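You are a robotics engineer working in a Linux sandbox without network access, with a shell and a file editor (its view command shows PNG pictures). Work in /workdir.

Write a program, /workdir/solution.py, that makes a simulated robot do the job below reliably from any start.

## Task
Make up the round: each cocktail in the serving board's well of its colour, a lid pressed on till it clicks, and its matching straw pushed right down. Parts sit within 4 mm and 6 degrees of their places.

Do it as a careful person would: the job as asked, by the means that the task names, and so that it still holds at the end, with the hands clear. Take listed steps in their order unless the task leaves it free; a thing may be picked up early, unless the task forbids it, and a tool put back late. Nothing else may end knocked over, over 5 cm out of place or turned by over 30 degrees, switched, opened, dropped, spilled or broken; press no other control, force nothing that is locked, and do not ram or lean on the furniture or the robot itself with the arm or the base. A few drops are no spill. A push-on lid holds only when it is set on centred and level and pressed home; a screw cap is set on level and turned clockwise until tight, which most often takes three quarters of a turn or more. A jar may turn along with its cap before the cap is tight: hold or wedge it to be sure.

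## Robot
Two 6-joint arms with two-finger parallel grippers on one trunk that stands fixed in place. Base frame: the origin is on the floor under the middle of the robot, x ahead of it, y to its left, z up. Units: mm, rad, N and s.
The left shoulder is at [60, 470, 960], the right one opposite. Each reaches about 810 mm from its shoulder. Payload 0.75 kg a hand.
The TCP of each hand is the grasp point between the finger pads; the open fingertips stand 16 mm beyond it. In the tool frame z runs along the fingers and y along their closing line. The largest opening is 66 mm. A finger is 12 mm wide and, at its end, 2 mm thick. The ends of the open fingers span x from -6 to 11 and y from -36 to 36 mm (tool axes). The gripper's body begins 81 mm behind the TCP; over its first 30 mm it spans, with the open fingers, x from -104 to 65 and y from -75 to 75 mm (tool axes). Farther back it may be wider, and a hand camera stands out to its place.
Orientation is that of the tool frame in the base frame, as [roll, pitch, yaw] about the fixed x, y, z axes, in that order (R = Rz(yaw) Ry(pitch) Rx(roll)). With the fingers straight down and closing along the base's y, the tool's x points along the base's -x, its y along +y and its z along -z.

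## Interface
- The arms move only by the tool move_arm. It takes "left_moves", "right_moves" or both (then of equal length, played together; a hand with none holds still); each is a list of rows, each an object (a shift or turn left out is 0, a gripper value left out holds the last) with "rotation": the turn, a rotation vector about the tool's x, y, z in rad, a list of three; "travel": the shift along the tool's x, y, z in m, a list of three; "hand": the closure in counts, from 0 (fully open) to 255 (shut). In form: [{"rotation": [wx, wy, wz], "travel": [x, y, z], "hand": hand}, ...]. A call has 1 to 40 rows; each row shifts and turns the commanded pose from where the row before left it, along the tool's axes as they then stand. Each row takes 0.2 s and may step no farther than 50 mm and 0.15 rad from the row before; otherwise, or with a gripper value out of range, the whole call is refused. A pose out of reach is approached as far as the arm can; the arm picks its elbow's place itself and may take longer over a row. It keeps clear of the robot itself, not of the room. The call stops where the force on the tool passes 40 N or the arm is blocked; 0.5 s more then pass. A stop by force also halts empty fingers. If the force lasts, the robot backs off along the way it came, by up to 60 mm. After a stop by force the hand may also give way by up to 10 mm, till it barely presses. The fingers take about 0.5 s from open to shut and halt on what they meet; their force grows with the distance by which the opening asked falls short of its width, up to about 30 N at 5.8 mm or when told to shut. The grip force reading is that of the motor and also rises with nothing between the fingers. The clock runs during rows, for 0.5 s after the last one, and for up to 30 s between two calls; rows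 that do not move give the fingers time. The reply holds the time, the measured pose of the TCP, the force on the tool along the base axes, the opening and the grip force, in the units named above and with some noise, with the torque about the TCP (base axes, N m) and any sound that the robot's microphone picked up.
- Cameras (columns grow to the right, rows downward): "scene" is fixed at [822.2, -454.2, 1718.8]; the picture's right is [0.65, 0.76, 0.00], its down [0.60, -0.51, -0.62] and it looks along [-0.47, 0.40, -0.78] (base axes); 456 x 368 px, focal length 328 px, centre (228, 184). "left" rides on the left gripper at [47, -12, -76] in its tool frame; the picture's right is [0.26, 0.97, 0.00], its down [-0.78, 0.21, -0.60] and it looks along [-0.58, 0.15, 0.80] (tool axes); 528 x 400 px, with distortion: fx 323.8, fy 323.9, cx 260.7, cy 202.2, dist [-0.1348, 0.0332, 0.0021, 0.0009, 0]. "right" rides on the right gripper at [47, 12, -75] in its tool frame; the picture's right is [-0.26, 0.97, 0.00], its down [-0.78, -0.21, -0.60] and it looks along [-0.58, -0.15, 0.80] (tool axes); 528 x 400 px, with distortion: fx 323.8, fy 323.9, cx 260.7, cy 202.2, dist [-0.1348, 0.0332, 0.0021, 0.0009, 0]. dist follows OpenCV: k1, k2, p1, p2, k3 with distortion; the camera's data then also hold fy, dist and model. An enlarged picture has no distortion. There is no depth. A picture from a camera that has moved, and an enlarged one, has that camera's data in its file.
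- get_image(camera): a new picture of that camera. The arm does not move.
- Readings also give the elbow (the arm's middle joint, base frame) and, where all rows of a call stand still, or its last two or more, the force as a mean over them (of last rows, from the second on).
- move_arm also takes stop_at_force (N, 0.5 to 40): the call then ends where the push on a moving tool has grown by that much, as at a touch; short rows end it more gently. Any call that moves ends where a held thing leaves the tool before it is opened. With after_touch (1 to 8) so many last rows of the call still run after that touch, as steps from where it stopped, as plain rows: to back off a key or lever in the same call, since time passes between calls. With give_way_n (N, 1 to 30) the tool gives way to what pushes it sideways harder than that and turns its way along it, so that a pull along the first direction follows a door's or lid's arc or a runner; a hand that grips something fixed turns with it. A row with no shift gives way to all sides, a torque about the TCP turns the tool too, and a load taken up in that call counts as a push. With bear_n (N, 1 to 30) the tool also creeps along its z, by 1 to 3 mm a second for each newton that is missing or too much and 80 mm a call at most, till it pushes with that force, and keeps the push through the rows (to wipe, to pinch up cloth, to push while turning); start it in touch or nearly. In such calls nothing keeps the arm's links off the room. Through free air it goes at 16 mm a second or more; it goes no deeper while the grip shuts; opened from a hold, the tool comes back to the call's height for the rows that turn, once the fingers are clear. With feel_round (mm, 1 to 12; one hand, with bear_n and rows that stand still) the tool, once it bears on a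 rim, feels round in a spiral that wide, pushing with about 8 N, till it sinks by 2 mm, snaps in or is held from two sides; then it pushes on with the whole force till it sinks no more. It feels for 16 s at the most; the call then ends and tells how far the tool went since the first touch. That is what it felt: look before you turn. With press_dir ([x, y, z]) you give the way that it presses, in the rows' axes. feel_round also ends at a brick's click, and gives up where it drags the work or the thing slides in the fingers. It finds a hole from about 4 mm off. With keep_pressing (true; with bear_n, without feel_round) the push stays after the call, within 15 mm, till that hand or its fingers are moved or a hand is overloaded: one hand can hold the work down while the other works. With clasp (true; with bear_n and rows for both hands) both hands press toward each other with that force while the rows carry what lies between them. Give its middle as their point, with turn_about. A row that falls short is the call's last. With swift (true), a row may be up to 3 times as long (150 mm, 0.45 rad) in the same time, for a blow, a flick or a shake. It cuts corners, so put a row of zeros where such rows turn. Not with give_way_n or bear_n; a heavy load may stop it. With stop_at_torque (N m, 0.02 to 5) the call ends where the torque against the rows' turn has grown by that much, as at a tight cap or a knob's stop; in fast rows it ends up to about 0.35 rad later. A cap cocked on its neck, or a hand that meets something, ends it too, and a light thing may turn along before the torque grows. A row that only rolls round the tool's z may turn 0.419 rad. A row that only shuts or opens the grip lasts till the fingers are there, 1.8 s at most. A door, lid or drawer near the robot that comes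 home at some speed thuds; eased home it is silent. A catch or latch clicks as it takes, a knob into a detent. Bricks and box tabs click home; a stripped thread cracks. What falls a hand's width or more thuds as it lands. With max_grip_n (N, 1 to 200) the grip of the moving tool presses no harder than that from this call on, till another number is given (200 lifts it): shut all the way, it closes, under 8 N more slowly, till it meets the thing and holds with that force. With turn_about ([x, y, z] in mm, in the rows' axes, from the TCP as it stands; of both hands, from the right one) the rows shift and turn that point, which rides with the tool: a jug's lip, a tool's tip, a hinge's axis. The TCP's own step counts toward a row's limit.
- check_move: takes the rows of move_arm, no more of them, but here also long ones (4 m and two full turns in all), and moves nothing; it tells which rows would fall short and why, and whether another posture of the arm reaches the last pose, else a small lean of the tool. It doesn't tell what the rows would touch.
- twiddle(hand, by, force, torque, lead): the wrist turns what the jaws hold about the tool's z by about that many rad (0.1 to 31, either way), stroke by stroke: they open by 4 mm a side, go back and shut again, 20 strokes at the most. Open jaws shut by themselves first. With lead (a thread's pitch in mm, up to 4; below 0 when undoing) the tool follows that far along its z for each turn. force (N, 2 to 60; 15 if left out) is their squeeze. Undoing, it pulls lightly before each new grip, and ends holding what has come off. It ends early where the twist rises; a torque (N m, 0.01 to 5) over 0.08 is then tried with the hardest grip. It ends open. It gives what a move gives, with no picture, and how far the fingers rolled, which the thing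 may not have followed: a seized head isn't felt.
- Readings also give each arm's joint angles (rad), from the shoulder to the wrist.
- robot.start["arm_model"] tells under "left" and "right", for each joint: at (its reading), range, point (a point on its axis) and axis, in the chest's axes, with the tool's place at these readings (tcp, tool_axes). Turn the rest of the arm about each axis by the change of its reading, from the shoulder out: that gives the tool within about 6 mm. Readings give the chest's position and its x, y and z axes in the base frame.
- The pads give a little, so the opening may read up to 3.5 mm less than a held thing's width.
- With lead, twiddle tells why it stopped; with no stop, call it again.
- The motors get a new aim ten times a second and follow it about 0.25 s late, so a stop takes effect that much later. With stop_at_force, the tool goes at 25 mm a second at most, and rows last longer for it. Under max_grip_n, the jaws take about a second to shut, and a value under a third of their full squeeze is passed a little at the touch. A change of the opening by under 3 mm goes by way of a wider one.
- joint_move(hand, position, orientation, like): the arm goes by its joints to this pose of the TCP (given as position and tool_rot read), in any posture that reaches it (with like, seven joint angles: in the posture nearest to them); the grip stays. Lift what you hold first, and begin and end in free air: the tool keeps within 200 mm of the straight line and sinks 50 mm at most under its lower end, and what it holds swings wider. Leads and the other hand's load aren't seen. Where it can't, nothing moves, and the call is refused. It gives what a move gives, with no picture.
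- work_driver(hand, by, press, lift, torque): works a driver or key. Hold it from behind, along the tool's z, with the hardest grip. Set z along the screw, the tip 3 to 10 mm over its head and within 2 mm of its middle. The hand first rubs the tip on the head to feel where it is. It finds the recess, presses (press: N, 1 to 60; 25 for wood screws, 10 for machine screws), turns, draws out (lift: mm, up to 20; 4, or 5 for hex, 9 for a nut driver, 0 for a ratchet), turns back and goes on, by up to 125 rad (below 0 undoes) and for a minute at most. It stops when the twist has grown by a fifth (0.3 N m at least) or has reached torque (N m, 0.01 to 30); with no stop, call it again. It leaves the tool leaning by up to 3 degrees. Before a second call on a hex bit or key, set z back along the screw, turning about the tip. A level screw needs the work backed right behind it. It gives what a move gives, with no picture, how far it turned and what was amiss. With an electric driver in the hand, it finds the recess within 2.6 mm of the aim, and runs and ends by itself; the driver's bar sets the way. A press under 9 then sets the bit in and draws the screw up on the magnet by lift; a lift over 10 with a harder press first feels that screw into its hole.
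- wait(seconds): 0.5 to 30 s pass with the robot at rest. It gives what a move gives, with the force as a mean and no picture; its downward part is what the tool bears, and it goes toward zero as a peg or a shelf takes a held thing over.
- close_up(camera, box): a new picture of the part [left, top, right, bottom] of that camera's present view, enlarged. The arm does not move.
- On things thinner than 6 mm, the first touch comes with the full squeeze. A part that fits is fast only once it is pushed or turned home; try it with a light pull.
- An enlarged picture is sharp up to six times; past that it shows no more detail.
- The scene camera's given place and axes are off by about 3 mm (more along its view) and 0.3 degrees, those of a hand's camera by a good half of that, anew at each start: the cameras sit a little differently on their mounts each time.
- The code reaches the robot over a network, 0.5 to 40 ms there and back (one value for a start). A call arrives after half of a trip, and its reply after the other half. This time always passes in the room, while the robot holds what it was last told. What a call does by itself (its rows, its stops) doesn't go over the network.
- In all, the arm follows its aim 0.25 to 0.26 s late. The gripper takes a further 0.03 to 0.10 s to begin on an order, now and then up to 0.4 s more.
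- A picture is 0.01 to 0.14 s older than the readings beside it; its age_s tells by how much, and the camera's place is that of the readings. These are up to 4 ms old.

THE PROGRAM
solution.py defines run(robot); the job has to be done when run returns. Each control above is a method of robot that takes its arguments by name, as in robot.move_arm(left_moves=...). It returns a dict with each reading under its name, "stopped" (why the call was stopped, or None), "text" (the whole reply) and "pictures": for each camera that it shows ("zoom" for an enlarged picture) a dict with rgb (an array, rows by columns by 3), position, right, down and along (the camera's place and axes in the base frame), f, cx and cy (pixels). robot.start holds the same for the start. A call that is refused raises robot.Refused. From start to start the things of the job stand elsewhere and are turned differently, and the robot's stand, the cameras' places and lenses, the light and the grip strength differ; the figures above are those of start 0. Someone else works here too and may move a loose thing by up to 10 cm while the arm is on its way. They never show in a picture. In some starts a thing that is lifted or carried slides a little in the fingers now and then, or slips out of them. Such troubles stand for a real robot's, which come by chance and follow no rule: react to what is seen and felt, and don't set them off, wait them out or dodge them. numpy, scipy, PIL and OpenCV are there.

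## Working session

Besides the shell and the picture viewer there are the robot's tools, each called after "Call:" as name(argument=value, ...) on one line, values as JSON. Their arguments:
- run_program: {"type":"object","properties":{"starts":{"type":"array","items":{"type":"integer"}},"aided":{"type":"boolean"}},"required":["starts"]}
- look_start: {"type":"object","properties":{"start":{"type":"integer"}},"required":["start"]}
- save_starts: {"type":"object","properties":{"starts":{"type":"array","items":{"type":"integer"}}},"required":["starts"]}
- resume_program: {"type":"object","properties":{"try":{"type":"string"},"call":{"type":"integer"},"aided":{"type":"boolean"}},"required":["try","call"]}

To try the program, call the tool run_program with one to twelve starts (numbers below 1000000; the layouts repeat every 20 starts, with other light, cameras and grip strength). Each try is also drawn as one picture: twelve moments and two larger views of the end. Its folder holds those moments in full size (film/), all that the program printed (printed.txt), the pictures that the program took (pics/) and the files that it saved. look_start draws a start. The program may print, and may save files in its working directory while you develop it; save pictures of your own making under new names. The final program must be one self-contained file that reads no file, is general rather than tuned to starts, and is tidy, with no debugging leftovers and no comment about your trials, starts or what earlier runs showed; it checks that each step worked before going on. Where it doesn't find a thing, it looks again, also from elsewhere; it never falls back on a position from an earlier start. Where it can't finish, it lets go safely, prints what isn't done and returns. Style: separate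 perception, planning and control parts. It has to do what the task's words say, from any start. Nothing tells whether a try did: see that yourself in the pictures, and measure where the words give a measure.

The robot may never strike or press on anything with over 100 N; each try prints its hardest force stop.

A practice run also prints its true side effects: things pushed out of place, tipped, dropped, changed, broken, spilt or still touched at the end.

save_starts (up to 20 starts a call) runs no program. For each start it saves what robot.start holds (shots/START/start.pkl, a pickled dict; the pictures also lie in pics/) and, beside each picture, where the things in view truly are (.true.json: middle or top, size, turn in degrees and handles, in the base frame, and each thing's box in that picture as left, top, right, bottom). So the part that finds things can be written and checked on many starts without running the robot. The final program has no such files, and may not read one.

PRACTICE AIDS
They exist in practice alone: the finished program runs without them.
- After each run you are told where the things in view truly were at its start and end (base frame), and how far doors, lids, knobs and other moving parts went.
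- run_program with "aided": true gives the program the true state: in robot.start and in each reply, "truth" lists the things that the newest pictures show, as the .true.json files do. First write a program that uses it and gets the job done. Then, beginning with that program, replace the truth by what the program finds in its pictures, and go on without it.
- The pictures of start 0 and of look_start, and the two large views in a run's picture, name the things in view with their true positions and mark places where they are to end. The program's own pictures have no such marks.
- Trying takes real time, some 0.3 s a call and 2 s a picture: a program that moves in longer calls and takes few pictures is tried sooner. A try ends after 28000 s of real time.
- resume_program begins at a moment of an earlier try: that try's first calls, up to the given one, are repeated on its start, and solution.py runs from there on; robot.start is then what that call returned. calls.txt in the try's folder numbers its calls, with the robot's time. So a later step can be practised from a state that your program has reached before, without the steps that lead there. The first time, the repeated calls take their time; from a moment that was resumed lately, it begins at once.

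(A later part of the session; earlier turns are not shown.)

```bash
cd /workdir; cat src/b_vision.py
```

```text
# ======================================================================================
# Perception: pictures, shapes and the fitting of one to the other
# ======================================================================================

# Lab chroma (a, b) of the four drinks, their labels and straws, and of the wood.
CHROMA = {"purple": (30.0, -36.0), "red": (42.0, 20.0), "yellow": (4.0, 48.0), "teal": (-28.0, -2.0)}
WOOD = (10.0, 24.0)
COLOURS = tuple(CHROMA)


def slack(shift=0.0, rise=None, lean=0.0, spin=None):
    """A pose's covariance from the spreads of its level shift, height, lean and turn about the vertical."""
    rise, spin = shift if rise is None else rise, lean if spin is None else spin
    return np.diag(np.maximum([shift, shift, rise, lean, lean, spin], [1e-3] * 3 + [1e-5] * 3) ** 2)


class Mount:
    """Anything whose pose a fit may adjust. It may ride on another; it turns about its pivot."""

    def __init__(self, pose, pivot=(0, 0, 0)):
        self.carrier = None
        self.seat = pose
        self.pivot = np.array(pivot, float)
        self.looseness = self.doubt = slack()

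    @property
    def pose(self):
        return self.placed(self.seat)

    @pose.setter
    def pose(self, pose):
        self.seat = self.carrier.pose.inverse() @ pose if self.carrier else pose

    @property
    def middle(self):
        return self.pose.apply(self.pivot)

    def placed(self, seat):
        return self.carrier.pose @ seat if self.carrier else seat

    def put(self, pose, carrier, looseness):
        """Gives it a pose, a carrier (or None) to move with from now on, and that pose's covariance."""
        self.carrier = carrier
        self.pose = pose
        self.looseness = self.doubt = looseness

    def learn(self, doubt):
        """Takes over the doubt that a fit has left; some of the looseness always remains."""
        self.doubt = doubt + 0.05 * self.looseness

    def rides_on(self, mount):
        return mount is self or (self.carrier is not None and self.carrier.rides_on(mount))


class View:
    """A picture whose camera rides on a mount (a hand, or the scene camera's bracket)."""

    def __init__(self, picture, mount, read_pose):
        axes = np.column_stack([picture[k] for k in ("right", "down", "along")])
        camera = Pose(picture["position"], Rotation.from_matrix(axes).as_matrix())
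        self.mount = mount
        self.offset = read_pose.inverse() @ camera
        self.focal = np.array([picture["f"], picture.get("fy", picture["f"])], float)
        self.centre = np.array([picture["cx"], picture["cy"]], float)
        self.dist = picture.get("dist")
        self.rgb = np.ascontiguousarray(picture["rgb"])
        self.size = np.array(self.rgb.shape[1::-1], float)
        self.lab = cv2.cvtColor(self.rgb.astype(np.float32) / 255, cv2.COLOR_RGB2LAB)
        self.screen = np.full(self.rgb.shape[:2], np.inf, np.float32)
        self._slopes = {}
        self._tints = {}

    @property
    def camera(self):
        return self.mount.pose @ self.offset

    def project(self, points):
        """Pixels of base-frame points; those behind or far beside the camera land far outside."""
        local = self.camera.local(points)
        plane = local[..., :2] / np.maximum(local[..., 2:], 1e-3)
        wild = (np.abs(plane).max(-1) > 1.6) | (local[..., 2] < 15)
        plane = np.where(wild[..., None], 1.6, plane)
        if self.dist is not None:
            k1, k2, p1, p2, k3 = self.dist
            x, y = plane[..., 0], plane[..., 1]
            r2 = x * x + y * y
            gain = 1 + r2 * (k1 + r2 * (k2 + r2 * k3))
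            plane = np.stack([x * gain + 2 * p1 * x * y + p2 * (r2 + 2 * x * x),
                              y * gain + p1 * (r2 + 2 * y * y) + 2 * p2 * x * y], -1)
        return np.where(wild[..., None], -1e4, plane * self.focal + self.centre)

    def shows(self, pixels, margin=2.0):
        return np.all((pixels > margin) & (pixels < self.size - margin), -1)

    def cover(self, balls):
        """Notes how far away balls (x, y, z, radius) of the arms are, where they are in the picture."""
        balls = balls[np.argsort(-self.camera.local(balls[:, :3])[:, 2])]
        local, depth = self.camera.local(balls[:, :3]), np.full_like(self.screen, np.inf)
        turn = np.linspace(0, 2 * math.pi, 16, endpoint=False)[:, None]
        for ball, centre in zip(balls, local):
            if centre[2] > 15 and norm(centre) > 1.2 * ball[3]:
                across = unit(np.cross(centre, [0, 1, 0]))
                circle = np.cos(turn) * across + np.sin(turn) * np.cross(unit(centre), across)
                outline = self.project(self.camera.apply(centre + ball[3] * circle))
                outline = outline[outline[:, 0] > -1e4]
                if len(outline) > 2:
                    cv2.fillConvexPoly(depth, outline.round().astype(np.int32), centre[2] - ball[3])
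        self.screen = np.minimum(self.screen, depth)

    def screened(self, points):
        """Which points are hidden behind an arm."""
        column, row = np.clip(self.project(points), 0, self.size - 1).astype(int).reshape(-1, 2).T
        return self.camera.local(points)[..., 2].ravel() > self.screen[row, column]

    def scale(self, point):
        """Pixels per millimetre at a point."""
        return self.focal[0] / np.maximum(self.camera.local(point)[..., 2], 15.0)

    def sample(self, image, pixels):
        """Bilinear samples of an image of this view, for pixels of shape (n, m, 2)."""
        return cv2.remap(image, (pixels - 0.5).astype(np.float32), None, cv2.INTER_LINEAR,
                         borderMode=cv2.BORDER_CONSTANT)

    def at(self, image, points):
        """Samples of an image of this view at base-frame points."""
        return self.sample(image, self.project(points)[None])[0]

    def slopes(self, blur):
        """The picture's Lab gradients across and down, as the height of a sharp step."""
        if blur not in self._slopes:
            soft = cv2.GaussianBlur(self.lab, (0, 0), blur)
            gain = 2.5 * math.hypot(blur, 0.9) / 8
            self._slopes[blur] = [cv2.Sobel(soft, -1, *d, scale=gain) for d in ((1, 0), (0, 1))]
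        return self._slopes[blur]

    def tint(self, colour):
        """How surely each pixel has one of the drinks' colours, or that of wood: 0 to 1."""
        if colour not in self._tints:
            soft = cv2.GaussianBlur(self.lab, (0, 0), 0.7)
            light, chroma = soft[..., 0], soft[..., 1] + 1j * soft[..., 2]
            wanted = complex(*CHROMA.get(colour, WOOD))
            off = np.abs(np.angle(chroma / wanted)) / DEG
            vivid = np.abs(chroma) / (light + 16)
            wide, least = {"purple": (24, 0.30), "red": (24, 0.30), "teal": (45, 0.13),
                           "yellow": (12, 0.33), "wood": (16, 0.24)}[colour]
            sure = np.clip((wide - off) / 6 + 0.5, 0, 1) * np.clip((vivid / least - 1) * 3 + 0.5, 0, 1)
            self._tints[colour] = (sure * (light > 7)).astype(np.float32)
        return self._tints[colour]


class Edges:
    """Sample points along a shape's edges.

    contrast: the change of Lab colour expected on crossing toward `inward` (zeros: any change);
    band: half the width of a line that has an edge on either side (0: a single edge).
    """

    FIELDS = ("points", "along", "inward", "contrast", "band")

    def __init__(self, points, along, inward, contrast=(0, 0, 0), band=0.0):
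        self.points = np.asarray(points, float)
        self.along, self.inward, self.contrast = (
            np.broadcast_to(np.asarray(v, float), self.points.shape) for v in (along, inward, contrast))
        self.band = np.broadcast_to(np.asarray(band, float), len(self.points))

    def __len__(self):
        return len(self.points)

    def pick(self, keep):
        return Edges(*(getattr(self, f)[keep] for f in self.FIELDS))

    def placed(self, pose):
        return Edges(pose.apply(self.points), self.along @ pose.rot.T, self.inward @ pose.rot.T,
                     self.contrast, self.band)

    @classmethod
    def join(cls, parts):
        return cls(*(np.concatenate([getattr(p, f) for p in parts]) for f in cls.FIELDS))


def toward(chroma, background=(0.0, 0.0)):
    return unit([0.0, chroma[0] - background[0], chroma[1] - background[1]])


def ring(radius, z, count, centre=(0, 0), middle=0.0, spread=math.pi, **look):
    """Edge samples on a level circle, or on its arc within `spread` of the bearing `middle`."""
    angle = middle + spread * ((np.arange(count) + 0.5) * 2 / count - 1)
    out = np.column_stack([np.cos(angle), np.sin(angle), np.zeros(count)])
    return Edges(out * radius + [centre[0], centre[1], z], np.cross(UP, out), -out, **look)


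def segment(a, b, count, inward, **look):
    a, b = np.asarray(a, float), np.asarray(b, float)
    share = (np.arange(count)[:, None] + 0.5) / count
    return Edges(a + share * (b - a), unit(b - a), inward, **look)


def rectangle(centre, size, z, spacing, **look):
    corners = [np.array([centre[0] + sx * size[0] / 2, centre[1] + sy * size[1] / 2, z])
               for sx, sy in ((-1, -1), (1, -1), (1, 1), (-1, 1))]
    return Edges.join([segment(a, b, max(2, round(norm(b - a) / spacing)), np.cross(UP, unit(b - a)), **look)
                       for a, b in zip(corners, corners[1:] + corners[:1])])


def flanks(eye, radii, heights, count, **look):
    """The two outlines that an upright cone shows to an eye."""
    slope = (radii[1] - radii[0]) / (heights[1] - heights[0])
    at_eye = radii[0] + slope * (eye[2] - heights[0])
    swing = math.acos(np.clip(at_eye / max(norm(eye[:2]), 1e-6), -1, 1))
    outs = [heading(bearing(eye) + side * swing) for side in (-1, 1)]
    return Edges.join([segment(out * radii[0] + UP * heights[0], out * radii[1] + UP * heights[1],
                               count, -out, **look) for out in outs])


def cone_hides(points, eye, radii, heights):
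    """Which points an upright cone hides from an eye; all in the cone's own frame."""
    ray = eye - points
    climb = np.where(np.abs(ray[:, 2]) < 1e-6, 1e-6, ray[:, 2])
    ends = np.sort((np.array(heights)[:, None] - points[:, 2]) / climb, 0)
    first, last = np.maximum(ends[0], 0), np.minimum(ends[1], 1)
    nearest = -(points[:, :2] * ray[:, :2]).sum(1) / np.maximum((ray[:, :2] ** 2).sum(1), 1e-9)
    hidden = np.zeros(len(points), bool)
    for share in (np.clip(nearest, first, last), first, last):
        at = points + share[:, None] * ray
        hidden |= np.hypot(at[:, 0], at[:, 1]) < np.interp(at[:, 2], heights, radii)
    return hidden & (first < last)


def box_hides(points, eye, size):
    ray = eye - points
    ray = np.where(np.abs(ray) < 1e-6, 1e-6, ray)
    low = (np.array([-size[0] / 2, -size[1] / 2, 0]) + 0.3 - points) / ray
    high = (np.array([size[0] / 2, size[1] / 2, size[2]]) - 0.3 - points) / ray
    return np.maximum(np.minimum(low, high).max(1), 0) < np.minimum(np.maximum(low, high).min(1), 1)


def balls_hide(points, eye, balls):
    """Which points are hidden by balls, given as rows of x, y, z and radius."""
    ray = eye - points
    to_ball = balls[None, :, :3] - points[:, None]
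    share = np.clip(np.einsum("nbk,nk->nb", to_ball, ray) / (ray ** 2).sum(1)[:, None], 0, 1)
    miss = np.linalg.norm(to_ball - share[..., None] * ray[:, None], axis=-1)
    return (miss < balls[:, 3]).any(1)


class Thing(Mount):
    """A thing of the job. Its origin is in the middle of its foot and its z runs up through it.

    Its bulk is a block or upright cones (radii, heights); the `clear` cones hide nothing.
    """

    cones = ()
    block = None
    clear = ()

    def __init__(self, pose, colour=None):
        super().__init__(pose)
        self.colour = colour

    def __str__(self):
        return " ".join(filter(None, (self.colour, type(self).__name__.lower())))

    def outline(self, eye):
        """The edges that an eye may see; both in the thing's own frame."""
        raise NotImplementedError

    def looks_right(self, view):
        """Whether a view has the thing's own colours where the thing is put."""
        return True

    def hides(self, points, eye, margin):
        points, eye = self.pose.local(points), self.pose.local(eye)
        hidden = box_hides(points, eye, self.block) if self.block else np.zeros(len(points), bool)
        for radii, heights in self.cones:
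            hidden |= cone_hides(points, eye, np.add(radii, margin), np.add(heights, (-margin, margin)))
        return hidden

    @property
    def height(self):
        return self.block[2] if self.block else max(heights[1] for _, heights in self.cones + self.clear)

    @property
    def balls(self):
        """Balls that fill a round thing, in its own frame."""
        rims = [(ring(radius - 4, z, 1 if radius < 5 else 12).points)
                for radii, heights in self.cones + self.clear
                for z in np.linspace(heights[0] + 4, heights[1] - 4, 1 + int(np.ptp(heights) / 10))
                for radius in [np.interp(z, heights, radii)]]
        return np.column_stack([np.vstack(rims), np.full(sum(map(len, rims)), 4.0)])

    def distance(self, points):
        """How far points are from the thing's bulk; negative inside it."""
        points = self.pose.local(points)
        beyond = [np.abs(points - UP * self.block[2] / 2) - np.divide(self.block, 2)] if self.block else []
        for radii, heights in self.cones + self.clear:
            beyond.append(np.column_stack([
                np.hypot(points[:, 0], points[:, 1]) - np.interp(points[:, 2], heights, radii),
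                np.maximum(heights[0] - points[:, 2], points[:, 2] - heights[1])]))
        return np.min([np.linalg.norm(np.maximum(b, 0), axis=1) + np.minimum(b.max(1), 0) for b in beyond], 0)


class Board(Thing):
    """The serving board: x runs along its row of wells, the labels lie on its -y side."""

    block = BOARD_SIZE
    SLOTS = (np.arange(4) - 1.5) * WELL_PITCH

    def __init__(self, pose, order=COLOURS):
        super().__init__(pose)
        self.arrange(order)

    def arrange(self, order):
        """Sets the colours of the wells, in their order along x."""
        self.order = tuple(order)
        top = BOARD_SIZE[2]
        parts = [rectangle((0, 0), BOARD_SIZE, top, 12.0, contrast=toward(WOOD))]
        for x, colour in zip(self.SLOTS, self.order):
            parts.append(rectangle((x, LABEL_OFFSET), LABEL_SIZE, top + LABEL_RISE, 6.0,
                                   contrast=toward(CHROMA[colour], WOOD)))
            parts.append(ring(WELL_RADIUS, top, 24, (x, WELL_OFFSET)))
        self.edges = Edges.join(parts)

    def outline(self, eye):
        outer = np.abs(np.abs(self.edges.points[:, :2]) - np.array(BOARD_SIZE[:2]) / 2).min(1) < 0.1
        facing = ((eye - self.edges.points) * self.edges.inward).sum(1) < 0
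        contrast = np.where((outer & facing)[:, None], [1.0, 0, 0], self.edges.contrast)
        return Edges(self.edges.points, self.edges.along, self.edges.inward, contrast)

    def well(self, colour):
        """The middle of a well's floor, in the board's frame."""
        return np.array([self.SLOTS[self.order.index(colour)], WELL_OFFSET, WELL_FLOOR])


class Stand(Thing):
    """The straws' stand: x runs along its row of holes."""

    block = STAND_SIZE
    SLOTS = (np.arange(4) - 1.5) * STAND_PITCH

    def outline(self, eye):
        top = rectangle((0, 0), STAND_SIZE, STAND_SIZE[2], 6.0, contrast=toward(WOOD))
        foot = rectangle((0, 0), STAND_SIZE, 0.0, 6.0, contrast=toward(WOOD))
        facing = -(unit(eye - top.points) * top.inward).sum(1)
        top.contrast = np.where(facing[:, None] > 0, 0.0, top.contrast)
        foot.inward = np.broadcast_to(UP, foot.points.shape)
        return Edges.join([top, foot.pick(facing > 0.15)])


class Cup(Thing):
    cones = (((CUP_FOOT_RADIUS - 1.5, DRINK_RADII[1]), (DRINK_FLOOR, DRINK_LEVEL)),)
    clear = (((CUP_FOOT_RADIUS, CUP_RIM_RADIUS), (0.0, CUP_HEIGHT)),)

    def looks_right(self, view):
        return view.at(view.tint(self.colour), self.pose.apply(ring(16, DRINK_LEVEL, 12).points)).mean() > 0.15

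    def outline(self, eye):
        look = {"contrast": toward(CHROMA[self.colour])}
        near = bearing(eye)
        foot = ring(DRINK_RADII[0], DRINK_FLOOR, 12, middle=near, spread=1.1, **look)
        foot.inward = foot.inward + UP
        return Edges.join([
            ring(CUP_RIM_RADIUS - 1, CUP_HEIGHT - 1, 72, band=1.15),
            ring(DRINK_RADII[1], DRINK_LEVEL, 16, middle=near + math.pi, spread=1.3, **look),
            flanks(eye, DRINK_RADII, (DRINK_FLOOR, DRINK_LEVEL), 14, **look), foot])


class Lid(Thing):
    cones = (((LID_RADIUS,) * 2, (0.0, LID_SKIRT)), ((SPOUT_RADIUS,) * 2, (LID_SKIRT, LID_HEIGHT)))

    def looks_right(self, view):
        """Unlike glassware, it is an even disc with a dark mouth."""
        mouth, disc = (view.at(view.lab, self.pose.apply(ring(radius, z, 24).points))[:, 0]
                       for radius, z in ((2, LID_HEIGHT), (24, LID_SKIRT)))
        light = np.median(disc)
        return mouth.mean() < 0.66 * light and np.median(np.abs(disc - light)) < 0.06 * light

    def outline(self, eye):
        near = bearing(eye)
        return Edges.join([
            ring(LID_RADIUS, LID_SKIRT, 64),
            ring(LID_RADIUS, 0.0, 20, middle=near, spread=1.3),
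            flanks(eye, (LID_RADIUS,) * 2, (1.0, LID_SKIRT - 1), 2),
            ring(SPOUT_RADIUS, LID_HEIGHT, 16),
            ring(SPOUT_MOUTH, LID_HEIGHT, 16, contrast=(-1, 0, 0)),
            ring(SPOUT_RADIUS, LID_SKIRT, 8, middle=near, spread=1.3),
            flanks(eye, (SPOUT_RADIUS,) * 2, (LID_SKIRT + 1, LID_HEIGHT - 1), 4)])


class Straw(Thing):
    cones = (((STRAW_RADIUS,) * 2, (0.0, STRAW_LENGTH)),)

    def looks_right(self, view):
        return view.at(view.tint(self.colour), self.pose.apply(np.linspace(50, 135, 18)[:, None] * UP)).mean() > 0.15

    def outline(self, eye):
        look = {"contrast": toward(CHROMA[self.colour])}
        near = bearing(eye)
        foot = ring(STRAW_RADIUS, 0.0, 7, middle=near + math.pi * (eye[2] < 0), spread=1.0, **look)
        top = ring(STRAW_RADIUS, STRAW_LENGTH, 7, middle=near + math.pi * (eye[2] > STRAW_LENGTH),
                   spread=1.0, **look)
        foot.inward, top.inward = np.broadcast_to(UP, (7, 3)), np.broadcast_to(-UP, (7, 3))
        return Edges.join([flanks(eye, (STRAW_RADIUS,) * 2, (2.0, STRAW_LENGTH - 2), 36, **look), foot, top])


class Fingers(Thing):
    """A hand's open fingers, in its tool frame."""

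    def outline(self, eye):
        parts = []
        for flip in ((1, 1, 1), (1, -1, 1)):
            corners = np.multiply(FINGER_CORNERS, flip)
            inward = np.multiply(((-1, 0, 0), (0, 0, -1), (0, 1, 0)), flip)
            parts += [segment(*line, contrast=(-1, 0, 0)) for line in zip(corners, corners[1:], (20, 10, 24), inward)]
        return Edges.join(parts)


class Sight:
    """The edges of one thing that one view should show, and their search in the picture."""

    def __init__(self, view, thing, blockers):
        self.view, self.thing = view, thing
        eye = view.camera.pos
        edges = thing.outline(thing.pose.local(eye)).placed(thing.pose)
        edges = edges.pick(view.shows(view.project(edges.points), 3))
        hidden = thing.hides(edges.points, eye, -0.5) | view.screened(edges.points)
        for other in blockers:
            if other is not thing and not hidden.all():
                hidden |= other.hides(edges.points, eye, 1.0)
        self.edges = edges.pick(~hidden)
        self.pixels = view.project(self.edges.points)
        self.tangent = unit(view.project(self.edges.points + 0.05 * self.edges.along) - self.pixels)
        normal = self.tangent[:, ::-1] * [1, -1]
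        inward = view.project(self.edges.points + 0.05 * self.edges.inward) - self.pixels
        self.normal = normal * np.where((normal * inward).sum(1) < 0, -1, 1)[:, None]
        self.scale = view.scale(self.edges.points)
        self.band = self.edges.band * self.scale

    def strength(self, pixels, blur):
        """How strong an edge of the expected kind there is at pixels (samples, tries, 2)."""
        across, down = self.view.slopes(blur)
        known = self.edges.contrast.any(1)[:, None]

        def step(at):
            gx, gy = self.view.sample(across, at), self.view.sample(down, at)
            change = gx * self.normal[:, None, :1] + gy * self.normal[:, None, 1:]
            along = gx * self.tangent[:, None, :1] + gy * self.tangent[:, None, 1:]
            weights = np.array([1.0, 0.6, 0.6])
            height = np.where(known, (change * self.edges.contrast[:, None]).sum(-1),
                              np.linalg.norm(change * weights, axis=-1))
            return np.maximum(height - 0.6 * np.linalg.norm(along * weights, axis=-1), 0)

        if not self.band.any():
            return step(pixels)
        apart = np.where(self.band > 0, np.maximum(self.band, 1.1 * blur + 0.3), 0)
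        apart = (self.normal * apart[:, None])[:, None]
        return np.sqrt(step(pixels - apart) * step(pixels + apart))

    def measure(self, reach):
        """For each sample, how far along its normal the edge lies, and how clear that edge is."""
        blur = 0.8 if reach < 5 else 1.3
        reach = round(2 * reach) / 2
        offsets = np.arange(-reach - 0.5, reach + 0.6, 0.5)
        line = self.pixels[:, None] + offsets[None, :, None] * self.normal[:, None]
        profile = sum(self.strength(line + k * self.tangent[:, None], blur) for k in (-1.2, 0, 1.2)) / 3
        before, at, after = profile[:, :-2], profile[:, 1:-1], profile[:, 2:]
        clarity = np.where((at > before) & (at >= after), at ** 2 / (at ** 2 + 3.0 ** 2), 0)
        best = (clarity * at ** 0.3 * np.exp(-0.5 * (offsets[1:-1] / (0.6 * reach)) ** 2)).argmax(1)
        index = np.arange(len(best)), best
        bend = np.minimum(before[index] - 2 * at[index] + after[index], -1e-6)
        between = np.clip(0.5 * (before[index] - after[index]) / bend, -1, 1)
        return offsets[1:-1][best] + 0.5 * between, clarity[index]

    def scan(self, radius):
        """Shifts in the picture within a radius, and how many samples each lays on an edge."""
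        stride = 1.0 if radius <= 10 else 1.5 if radius <= 24 else 3.0
        line = np.arange(-(radius // stride), radius // stride + 1) * stride
        shifts = np.stack(np.meshgrid(line, line), -1).reshape(-1, 2)
        shifts = shifts[np.linalg.norm(shifts, axis=1) <= radius]
        strength = self.strength(self.pixels[:, None] + shifts[None], 1.3 if stride < 2 else 2.0)
        nearness = 1 - 0.15 * (np.linalg.norm(shifts, axis=1) / radius) ** 2
        return shifts, (strength / (strength + 5.0)).sum(0) * nearness

    def measure_whole(self, reach):
        """Like measure, but with the outline shifted as one piece."""
        shifts, score = self.scan(reach)
        clarity = (score.max() - np.median(score)) / max(len(self.edges), 30)
        return self.normal @ shifts[score.argmax()], np.full(len(self.edges), 3 * clarity ** 2)

    def gradient(self, mount):
        """How the samples move along their normals as a mount shifts and turns."""
        sign = int(self.thing.rides_on(mount)) - int(self.view.mount.rides_on(mount))
        if not sign:
            return np.zeros((len(self.edges), 6))
        pull = np.column_stack([((self.view.project(self.edges.points + 0.01 * e) - self.pixels)
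                                 * self.normal).sum(1) / 0.01 for e in np.eye(3)])
        return sign * np.hstack([pull, np.cross(self.edges.points - mount.middle, pull)])


class Fit:
    """Adjusts the poses of things and cameras until the things' edges lie on those pictured."""

    def __init__(self, views, things, free, blockers=()):
        self.views, self.things, self.free = list(views), list(things), dict(free)
        self.blockers = self.things + [b for b in blockers if b not in self.things]
        self.prior = {mount: mount.seat for mount in self.free}
        self.doubt = dict(self.free)

    def sights(self, views=None, things=None):
        sights = [Sight(view, thing, self.blockers)
                  for view in views or self.views for thing in things or self.things]
        return [s for s in sights if len(s.edges)]

    def undo(self):
        for mount, seat in self.prior.items():
            mount.seat = seat

    def keep(self):
        for mount, doubt in self.doubt.items():
            mount.learn(doubt)

    def drift(self, mount):
        """How far the fit has shifted and turned a mount on its carrier."""
        before = mount.placed(self.prior[mount])
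        return np.r_[mount.middle - before.apply(mount.pivot), before.step_to(mount.pose)[3:]]

    def refine(self, searches=(), reaches=(2.5, 1.8, 1.2, 0.8, 0.6)):
        """Seeks whole outlines within each of the searches, then single edges within each reach (mm)."""
        for search in searches:
            self.adjust(Sight.measure_whole, search)
        for reach in reaches:
            self.adjust(Sight.measure, reach)
        return self

    def adjust(self, measure, reach):
        """One round of measuring the edges and of robust least squares."""
        mounts = list(self.free)
        stiffness = block_diag(*(np.linalg.inv(self.free[m]) for m in mounts))
        table = [np.zeros((0, len(stiffness) + 3))]
        for sight in self.sights():
            pixels = float(np.clip(reach * np.median(sight.scale), 2.0, 60.0))
            miss, clarity = measure(sight, pixels)
            weight = clarity / (0.7 ** 2 + (0.25 * sight.scale) ** 2)
            table.append(np.column_stack([*map(sight.gradient, mounts), miss, weight, np.full(len(miss), pixels)]))
        table = np.vstack(table)
        rows, (misses, weights, widths) = table[:, :-3], table[:, -3:].T
        drift = np.concatenate([self.drift(m) for m in mounts])
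        step = np.zeros(len(stiffness))
        for share in (1.0, 0.5, 0.3, 0.3):
            trust = weights / (1 + ((misses - rows @ step) / (share * widths)) ** 2) ** 2
            doubt = np.linalg.inv((rows.T * trust) @ rows + stiffness)
            step = doubt @ ((rows.T * trust) @ misses - stiffness @ drift)
        for i, mount in enumerate(mounts):
            own = slice(6 * i, 6 * i + 6)
            mount.pose = mount.pose.moved(step[own][:3], step[own][3:], mount.middle)
            self.doubt[mount] = doubt[own, own]

    def match(self, things=None, views=None):
        """The share of the expected edge samples that the pictures bear out, and their number."""
        found = [np.zeros(0)]
        for sight in self.sights(views, things):
            miss, clarity = sight.measure(3)
            found.append((np.abs(miss) < 1.0 + 0.2 * np.minimum(sight.scale, 5)) & (clarity > 0.3))
        found = np.concatenate(found)
        return (float(found.mean()) if len(found) else 0.0), len(found)

    def aim(self, view, radius, rolls):
        """Coarse search: swings the view's mount until the things are roughly in place."""
        start, camera, tries = view.mount.pose, view.camera, [(0.0, view.mount.pose)]
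        for roll in rolls:
            rolled = view.mount.pose = start.moved(turn=camera.axis * roll, about=camera.pos)
            sights = self.sights([view])
            if sights:
                shifts, scores = zip(*(sight.scan(radius) for sight in sights))
                score = sum(scores) / max(sum(len(sight.edges) for sight in sights), 20)
                across, down = shifts[0][score.argmax()]
                swing = view.camera.rot @ [down, -across, 0] / view.focal[0]
                tries.append((score.max(), rolled.moved(turn=swing, about=camera.pos)))
        view.mount.pose = max(tries, key=lambda t: t[0])[1]
        return self
```

```bash
cd /workdir; cat src/c_hand.py; cat src/d_find.py
```

```text
def hand_balls(gap):
    """Balls (x, y, z, radius) that fill a hand, in its tool frame."""
    balls = []
    for z, low, high, thick in FINGER_SLICES:
        for x in np.linspace(low + thick / 2, high - thick / 2, 3):
            balls += [(x, side * (gap + thick) / 2, z, 0.6 * thick) for side in (-1, 1)]
    balls += [(0, y, -88, 24) for y in range(-54, 55, 18)]
    balls += [(x, y, -88, 25) for x in (25, 51) for y in (-15, 0, 15)]
    balls += [(x, y, -106, 18) for x in (-35, -65, -93) for y in (-9, 9)]
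    balls += [(0, 0, z, 42) for z in (-125, -160, -200)]
    return np.array(balls, float)


def placed_balls(balls, pose):
    return np.column_stack([pose.apply(balls[:, :3]), balls[:, 3]])


class Hand(Mount):
    """Where a hand truly is: its reading, mended by a Kalman filter that the pictures feed.

    The filter's state holds six numbers each for: the joints' offsets, their give under the
    arm's weight, a shift of the base, a shift of the tool, and a rest that holds only nearby.
    """

    LOCAL = slack(1.3, lean=0.3 * DEG)

    def __init__(self, start, side):
        super().__init__(Pose((0, 0, 0)))
        self.side = side
        self.linkage = Linkage(start, side)
        self.state = np.zeros(30)
        self.covariance = block_diag(
            np.diag(np.square([1.0, 1.0, 1.2, 2.0, 2.5, 2.0]) * DEG ** 2),
            np.diag(np.square([0.01, 0.5, 0.5, 0.7, 0.7, 0.1]) * DEG ** 2),
            slack(8.0, 2.0, 0.2 * DEG, 0.5 * DEG), slack(2.0, lean=0.3 * DEG), self.LOCAL)
        self.read = self.gap = None
        self.note(start)

    def note(self, reply):
        """Takes over the readings of a reply."""
        turn = Rotation.from_euler("xyz", reply[self.side + "_tool_rot"]).as_matrix()
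        read = Pose(reply[self.side + "_position"], turn)
        step = (self.read or read).step_to(read)
        kept = math.exp(-norm(step[:3]) / 300 - norm(step[3:]) / 1.5)
        fade = np.r_[np.ones(24), np.full(6, kept)]
        self.state *= fade
        self.covariance *= np.outer(fade, fade)
        self.covariance[24:, 24:] += (1 - kept ** 2) * self.LOCAL
        self.read, self.gap = read, reply[self.side + "_finger_gap"]
        self.update()

    def update(self):
        influence = self.influence(self.read)
        error = influence @ self.state
        self.pose = self.read.moved(error[:3], error[3:])
        self.doubt = influence @ self.covariance @ influence.T + slack(0.25, lean=0.05 * DEG)

    def influence(self, read):
        """How the state shifts and turns the tool at a reading."""
        jacobian = self.linkage.jacobian(self.linkage.joints(read))
        weight = (jacobian[2] - 100 * np.cross(jacobian[3:].T, read.axis)[:, 2]) / [1, 400, 300, 70, 70, 70]
        base = np.eye(6)
        base[:3, 3:] = -skew(read.pos - self.linkage.base.pos)
        return np.hstack([jacobian, jacobian * weight, base, block_diag(read.rot, read.rot), np.eye(6)])

    def reading_at(self, pose):
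        """What the readings will be when the tool truly has this pose."""
        read = pose
        for _ in range(3):
            error = self.influence(read) @ self.state
            read = pose.moved(-error[:3], -error[3:])
        return read

    def learn(self, doubt):
        """Takes over the pose that a fit has given the hand, with the doubt left by that fit."""
        influence, before = self.influence(self.read), self.doubt
        gain = self.covariance @ influence.T @ np.linalg.inv(before)
        self.state += gain @ (self.read.step_to(self.pose) - influence @ self.state)
        self.covariance -= gain @ (before - doubt) @ gain.T
        self.update()

    def arm_balls(self, pose, gap):
        """Balls that fill the whole arm with its tool at a pose."""
        frames = self.linkage.frames(self.linkage.joints(pose))
        shoulder, elbow, wrist = (frame.pos for frame in frames[:3])
        links = np.vstack([np.linspace(shoulder, elbow, 8), np.linspace(elbow, wrist, 8)])
        return np.vstack([placed_balls(hand_balls(gap), pose), np.column_stack([links, np.full(16, 45.0)])])

    @property
    def balls(self):
        return self.arm_balls(self.pose, self.gap)


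class Cameras:
    """Takes the pictures."""

    def __init__(self, robot, hands):
        self.robot, self.hands = robot, hands
        pictures = robot.start["pictures"]
        self.bracket = Mount(Pose((0, 0, 0)), pictures["scene"]["position"])
        self.bracket.doubt, self.bracket.looseness = slack(4.0, lean=0.3 * DEG), slack(1.0, lean=0.05 * DEG)
        self.mending = {side: self.seat_of(pictures[side], hand) for side, hand in hands.items()}
        self.whole = {name: self.view_of(name, picture) for name, picture in pictures.items()}

    @staticmethod
    def seat_of(picture, hand):
        """How a hand's camera sits off its given place, from the fingers that it shows."""
        view = View(picture, Mount(Pose((0, 0, 0))), hand.read)
        view.mount.pivot = view.offset.pos
        fit = Fit([view], [Fingers(Pose((0, 0, 0)))], {view.mount: slack(1.2, lean=0.15 * DEG)})
        if fit.refine(reaches=(6, 5, 4, 3.3, 2.5, 1.7, 1.1, 0.8)).match()[0] < 0.4:
            fit.undo()
        return view.mount.pose

    def view_of(self, name, picture):
        if name == "scene":
            view = View(picture, self.bracket, Pose((0, 0, 0)))
        else:
            view = View(picture, self.hands[name], self.hands[name].read)
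            view.offset = self.mending[name] @ view.offset
        for side, hand in self.hands.items():
            fingers = hand_balls(hand.gap)
            view.cover(placed_balls(fingers[fingers[:, 2] > -65], hand.pose) if side == name else hand.balls)
        return view

    def take(self, name):
        return self.view_of(name, self.robot.get_image(camera=name)["pictures"][name])

    def tiles(self):
        """Enlarged pictures of the scene camera that cover the working part of the table."""
        return [self.enlarge("scene", np.array([420.0, y, TABLE_Z + 45]), 215) for y in (-450, -150, 150, 450)]

    def enlarge(self, name, centre, radius):
        """A new picture of what lies within a radius of a point, as large as it can be had."""
        whole = self.whole[name]
        half = whole.size / 2 * np.clip(2 * radius * whole.scale(centre) / whole.size[1], 1 / 6, 1)
        middle = np.clip(whole.project(centre), half, whole.size - half)
        box = np.clip([middle - half, middle + half], 0, whole.size).ravel()
        return self.view_of(name, self.robot.close_up(camera=name, box=box.tolist())["pictures"]["zoom"])


def probes(feature, points, weight):
    """Part of a template: a feature to be read at points of a thing's own frame."""
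    return [(feature, np.asarray(point, float), weight / len(points)) for point in points]


def spots(xs, ys, zs):
    return list(itertools.product(xs, ys, zs))


def label_spots(x):
    return spots(x + np.array([-27, -9, 9, 27]), LABEL_OFFSET + np.array([-7, 7]), [BOARD_SIZE[2]])


class Finder:
    """Slides templates over top-down maps of some views, to tell where things may stand."""

    CELL = 2.5
    CORNER, SHAPE = np.array([120.0, -760.0]), (264, 608)

    def __init__(self, views):
        self.views = views
        self.cells = self.CORNER + self.CELL * np.moveaxis(np.indices(self.SHAPE), 0, -1)
        self._grids = {}
        self._layers = {}

    def grids(self, height):
        """For each view, the pixels of the map's cells at a height over the table, and their weights."""
        if height not in self._grids:
            points = np.dstack([self.cells, np.full(self.SHAPE, TABLE_Z + height)])
            self._grids[height] = []
            for view in self.views:
                pixels = view.project(points)
                seen = view.shows(pixels) & ~view.screened(points).reshape(self.SHAPE)
                weight = cv2.erode(seen.astype(np.float32), np.ones((3, 3))) * np.minimum(view.scale(points), 1.5) ** 3
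                self._grids[height].append((view, pixels.astype(np.float32), weight.astype(np.float32)))
        return self._grids[height]

    def feature_map(self, feature, view, pixels):
        """A feature is a tint, "drink" (any of their tints), "pit" (a dark spot) or an edge's bearing."""
        if feature == "drink":
            return view.sample(np.max([view.tint(colour) for colour in COLOURS], 0), pixels)
        if feature == "wood" or feature in COLOURS:
            return view.sample(view.tint(feature), pixels)
        light = view.sample(cv2.GaussianBlur(view.lab[..., 0], (0, 0), 0.8), pixels)
        if feature == "pit":
            around = cv2.GaussianBlur(light, (0, 0), 9 / self.CELL)
            return np.clip(3 * (1 - cv2.GaussianBlur(light, (0, 0), 0.6) / (around + 5)), 0, 1)
        slope = (cv2.Sobel(light, -1, 0, 1) + 1j * cv2.Sobel(light, -1, 1, 0)) * np.exp(-1j * feature * DEG) / 4
        edge = np.maximum(np.abs(slope.real) - np.abs(slope.imag), 0)
        return (edge / (edge + 3)).astype(np.float32)

    def layer(self, feature, height):
        key = feature, round(height)
        if key not in self._layers:
            grids = self.grids(key[1])
            total = sum(weight * self.feature_map(feature, view, pixels) for view, pixels, weight in grids)
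            self._layers[key] = total / (sum(weight for _, _, weight in grids) + 1e-6)
        return self._layers[key]

    def peaks(self, template, yaws=(0,), count=4, apart=40):
        """The poses on the table at which a template scores best."""
        rows, columns = self.SHAPE
        best, best_yaw = np.full(self.SHAPE, -9, np.float32), np.zeros(self.SHAPE)
        for yaw in yaws:
            score, turn = np.zeros(self.SHAPE, np.float32), rotation(UP * yaw * DEG)
            for feature, point, weight in template:
                i, j = np.round((turn @ point)[:2] / self.CELL).astype(int)
                score[max(-i, 0):rows - max(i, 0), max(-j, 0):columns - max(j, 0)] += weight * self.layer(
                    feature, point[2])[max(i, 0):rows - max(-i, 0), max(j, 0):columns - max(-j, 0)]
            best_yaw[score > best] = yaw
            best = np.maximum(best, score)
        poses = []
        for _ in range(count):
            cell = np.unravel_index(best.argmax(), self.SHAPE)
            poses.append(Pose([*self.cells[cell], TABLE_Z], rotation(UP * best_yaw[cell] * DEG)))
            best[np.linalg.norm(self.cells - self.cells[cell], axis=-1) < apart] = -9
        return poses

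    def boards(self):
        top = [BOARD_SIZE[2]]
        template = (probes("drink", sum(map(label_spots, Board.SLOTS), []), 1.0)
                    + probes("wood", spots((-165, -86, 0, 86, 165), (-34, 0, 20, 42), top), 1.0)
                    + probes("wood", spots((-150, -50, 50, 150), (-85, 85), top), -0.3))
        return self.peaks(template, range(-180, 180, 3), 2)

    def colour_order(self, board_pose):
        tints = {(colour, x): max(view.at(view.tint(colour), board_pose.apply(label_spots(x))).mean()
                                  for view in self.views)
                 for colour in COLOURS for x in Board.SLOTS}
        return max(itertools.permutations(COLOURS), key=lambda order: sum(map(tints.get, zip(order, Board.SLOTS))))

    def stands(self):
        top = [STAND_SIZE[2]]
        template = (probes("wood", spots((-66, -34, 0, 34, 66), (-16, 0, 16), top + [STAND_SIZE[2] / 4]), 1.0)
                    + probes("wood", spots((-60, -20, 20, 60), (-36, 36), top) + spots((-86, 86), (-12, 12), top), -0.8)
                    + probes("drink", spots(Stand.SLOTS, [0], (80, 110, 140)), 0.5))
        return self.peaks(template, range(-90, 90, 4), 4, 25)

    def cups(self, colour):
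        drink = [*ring(10, DRINK_LEVEL, 6).points, *ring(21, DRINK_LEVEL, 12).points, *ring(14, 10, 6).points]
        return self.peaks(probes(colour, drink, 1.0) + probes(colour, ring(38, DRINK_LEVEL, 16).points, -0.5))

    def lids(self):
        template = probes("pit", [UP * (LID_HEIGHT - 3)], 0.35)
        for angle in range(0, 360, 15):
            template += probes(angle % 180, [heading(angle * DEG) * LID_RADIUS + UP * LID_SKIRT], 1 / 24)
        return self.peaks(template, count=10, apart=30)

    def lying_straws(self, colour):
        along = np.linspace(-62, 62, 13)
        template = (probes(colour, spots(along, [0], [STRAW_RADIUS]), 1.0)
                    + probes(colour, spots(along[::2], (-11, 11), [STRAW_RADIUS]) + spots((-80, 80), [0], [4]), -0.7))
        lying = Pose([-STRAW_LENGTH / 2, 0, STRAW_RADIUS], rotation([0, math.pi / 2, 0]))
        return [pose @ lying for pose in self.peaks(template, range(-90, 90, 3), 2)]


STANDING = slack(1.5, 0.05, spin=0.5 * DEG)
SEATED = slack(1.0, 0.6, 1.0 * DEG)
LYING = slack(1.5, 0.5, 0.8 * DEG)
HELD = slack(1.5, lean=2.0 * DEG)
# Shares of a thing's edge samples that pictures bear out, and a number of samples that tells little.
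SURE, LIKELY, DOUBTFUL, ABSENT = 0.6, 0.55, 0.4, 0.22
FEW = 20


class World:
    """What is known of the things. The missing ones have yet to be found, along with what they carry."""

    def __init__(self, cameras):
        self.cameras = cameras
        nowhere = Pose((0, 0, 0))
        self.board, self.stand = Board(nowhere), Stand(nowhere)
        self.cups = {colour: Cup(nowhere, colour) for colour in COLOURS}
        self.lids = [Lid(nowhere) for _ in COLOURS]
        self.straws = {colour: Straw(nowhere, colour) for colour in COLOURS}
        self.all = [self.board, self.stand, *self.cups.values(), *self.lids, *self.straws.values()]
        self.missing = set(self.all)
        self.refuted = []        # the kinds and places of things that a close look did not find
        self.nearest = math.inf  # the least x at which a thing was seen to stand: there is table

    @property
    def things(self):
        return [thing for thing in self.all if not any(map(thing.rides_on, self.missing))]

    def with_load(self, thing):
        return [other for other in self.all if other.rides_on(thing)]

    def is_held(self, thing):
        return any(map(thing.rides_on, self.cameras.hands.values()))

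    def lose(self, thing):
        thing.put(thing.pose, None, STANDING)
        self.missing.add(thing)

    def refute(self, thing):
        self.refuted.append((type(thing), thing.pose.pos))
        self.lose(thing)

    # ---------------------------------------------------------------- following what is known

    def fit(self, views):
        """A fit of all that is known to some views, each mount as free as its doubt allows."""
        mounts = [view.mount for view in views] + self.things + [t.carrier for t in self.things if t.carrier]
        return Fit(views, self.things, {mount: mount.doubt for mount in mounts})

    def look(self, views, thing=None, support=None):
        """Brings everything in line with new views; tells whether they bear out a thing and its support."""
        for widening, searches in ((1, (5,)), (16, (16, 6))):
            fit = self.fit(views)
            for sought in filter(None, (thing, support)):
                fit.free[sought] = sought.doubt + (widening - 1) * sought.looseness
            fit.refine(searches)
            if isinstance(thing, Straw) and len(views) > 1 and abs(slide := self.slide(thing, views)) > 5:
                shift = Pose(UP * slide)
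                fit.prior[thing], thing.seat = fit.prior[thing] @ shift, thing.seat @ shift
                fit.refine()
            share, count = fit.match([thing]) if thing else (1.0, FEW)
            if share >= LIKELY and count >= FEW / 2 and not (support and self.belied(support, fit, DOUBTFUL)):
                fit.keep()
                return True
            fit.undo()
        return False

    @staticmethod
    def belied(thing, fit, least):
        """Whether a fit's pictures show enough of a thing's place to tell that it is not there."""
        share, count = fit.match([thing])
        return count >= 2 * FEW and share < least

    def moved_neighbours(self, thing, views):
        """The things near one that the views show to be no longer in their places."""
        fit = self.fit(views)
        return [other for other in self.things if other.carrier is None
                and other.distance([thing.pose.pos])[0] < 110 and self.belied(other, fit, ABSENT)]

    def slide(self, straw, views):
        """How far a straw lies along its own axis from where it is thought to be."""
        along = np.arange(-90.0, STRAW_LENGTH + 90)
        points, tints = straw.pose.apply(along[:, None] * UP), []
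        for view in views:
            seen = view.shows(view.project(points)) & ~view.screened(points)
            for other in self.things:
                if other is not straw:
                    seen &= ~other.hides(points, view.camera.pos, 2.0)
            tints.append(np.where(seen, view.at(view.tint(straw.colour), points), np.nan))
        seen = ~np.isnan(tints)
        votes = np.nansum(np.array(tints) - 0.6, 0) * (seen.sum(0) > 1) / len(views)
        slides = along[:-int(STRAW_LENGTH) + 1]
        scores = np.convolve(votes, np.ones(int(STRAW_LENGTH)), "valid") - 0.03 * np.abs(slides)
        return slides[scores.argmax()] if scores.max() > scores[slides == 0][0] + 1 else 0.0

    def sight_hand(self, view):
        """Finds where a hand is that may be far off its readings, from the things that it sees."""
        fit = self.fit([view])
        share, count = fit.aim(view, 55, np.arange(-8, 9, 2) * DEG).refine((12, 5)).match()
        if share >= LIKELY and count >= 100:
            fit.keep()
            return True
        fit.undo()
        return False

    def reconcile(self, views):
        """Fits the cameras and the things to one another, and takes the outcome as the frame to work in."""
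        fit = self.fit(views)
        for thing in self.things:
            if thing.carrier is None:
                fit.free[thing] = thing.looseness + slack(12.0, 0)
        fit.refine((5,)).keep()
        for mount in [self.cameras.bracket, *self.things]:
            mount.doubt = mount.looseness
        self.nearest = min([self.nearest] + [thing.pose.pos[0] for thing in self.things])

    # ---------------------------------------------------------------- finding what is not

    def trial(self, thing, views, searches):
        """Fits a thing and its load to the views; the share that is borne out, or None if they hide it."""
        fit = Fit(views, self.with_load(thing), {thing: 16 * thing.looseness}, self.things).refine(searches)
        return max((share for share, count in (fit.match(), fit.match([thing])) if count >= FEW), default=None)

    def is_gone(self, thing, views):
        seat = thing.seat
        share = self.trial(thing, views, (6,))
        thing.seat = seat
        return share is not None and share < (DOUBTFUL + LIKELY) / 2

    def is_plausible(self, thing, views):
        """Whether a thing looks right where it is put, has room there and was not sought there in vain."""
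        misses = sum(isinstance(thing, kind) and norm(spot - thing.pose.pos) < 15 for kind, spot in self.refuted)
        if (misses > 1 and thing.carrier is None) or not any(map(thing.looks_right, views)):
            return False
        return bool(thing.block) or all(other.distance(thing.pose.apply(thing.balls[:, :3])).min() > -1
                                        for other in self.things if not thing.rides_on(other))

    def candidates(self, thing, finder):
        """The poses, carriers and loosenesses with which a missing thing might turn up."""
        known = self.things
        if thing is self.board:
            poses, seats = finder.boards(), []
            if len(self.with_load(thing)) == 1:
                thing.arrange(finder.colour_order(poses[0]))
        elif thing is self.stand:
            poses, seats = [min(pose, pose.moved(turn=UP * math.pi), key=lambda p: norm(p.step_to(thing.pose)[3:]))
                            for pose in finder.stands()], []
        elif isinstance(thing, Cup):
            poses, seats = finder.cups(thing.colour), [(self.board, self.board.well(c)) for c in COLOURS]
        elif isinstance(thing, Lid):
            poses, seats = finder.lids(), [(cup, UP * (LID_HOME + 2)) for cup in self.cups.values()]
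        else:
            poses = finder.lying_straws(thing.colour) if self.stand in known else []
            seats = [(self.stand, (x, 0, STAND_FLOOR)) for x in Stand.SLOTS]
            seats += [(lid, UP * (STRAW_HOME - LID_HOME)) for lid in self.lids if lid.carrier]
        return ([(carrier.pose @ Pose(spot), carrier, SEATED) for carrier, spot in seats if carrier in known]
                + [(pose, None, LYING if pose.lies else STANDING) for pose in poses])

    def seek(self, thing, finder):
        """Tries a missing thing wherever it might be; a seat on another thing goes before the table."""
        last_seen, finds = thing.pose, []
        for pose, carrier, looseness in self.candidates(thing, finder):
            thing.put(pose, carrier, looseness)
            share = self.trial(thing, finder.views, (10, 4)) or 0.0
            if share >= SURE and self.is_plausible(thing, finder.views):
                finds.append(((carrier is not None, share), thing.pose, carrier, looseness))
        if finds:
            thing.put(*max(finds, key=first)[1:])
            self.missing.remove(thing)
        else:
            thing.put(last_seen, None, STANDING)

    def survey(self, views, checking):
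        """Seeks the missing things in views of the table; `checking` also tests the known ones there."""
        finder = Finder(views)
        for thing in self.all:
            if checking and thing in self.things and not self.is_held(thing) and self.is_gone(thing, views):
                self.lose(thing)
            if thing in self.missing:
                self.seek(thing, finder)
```

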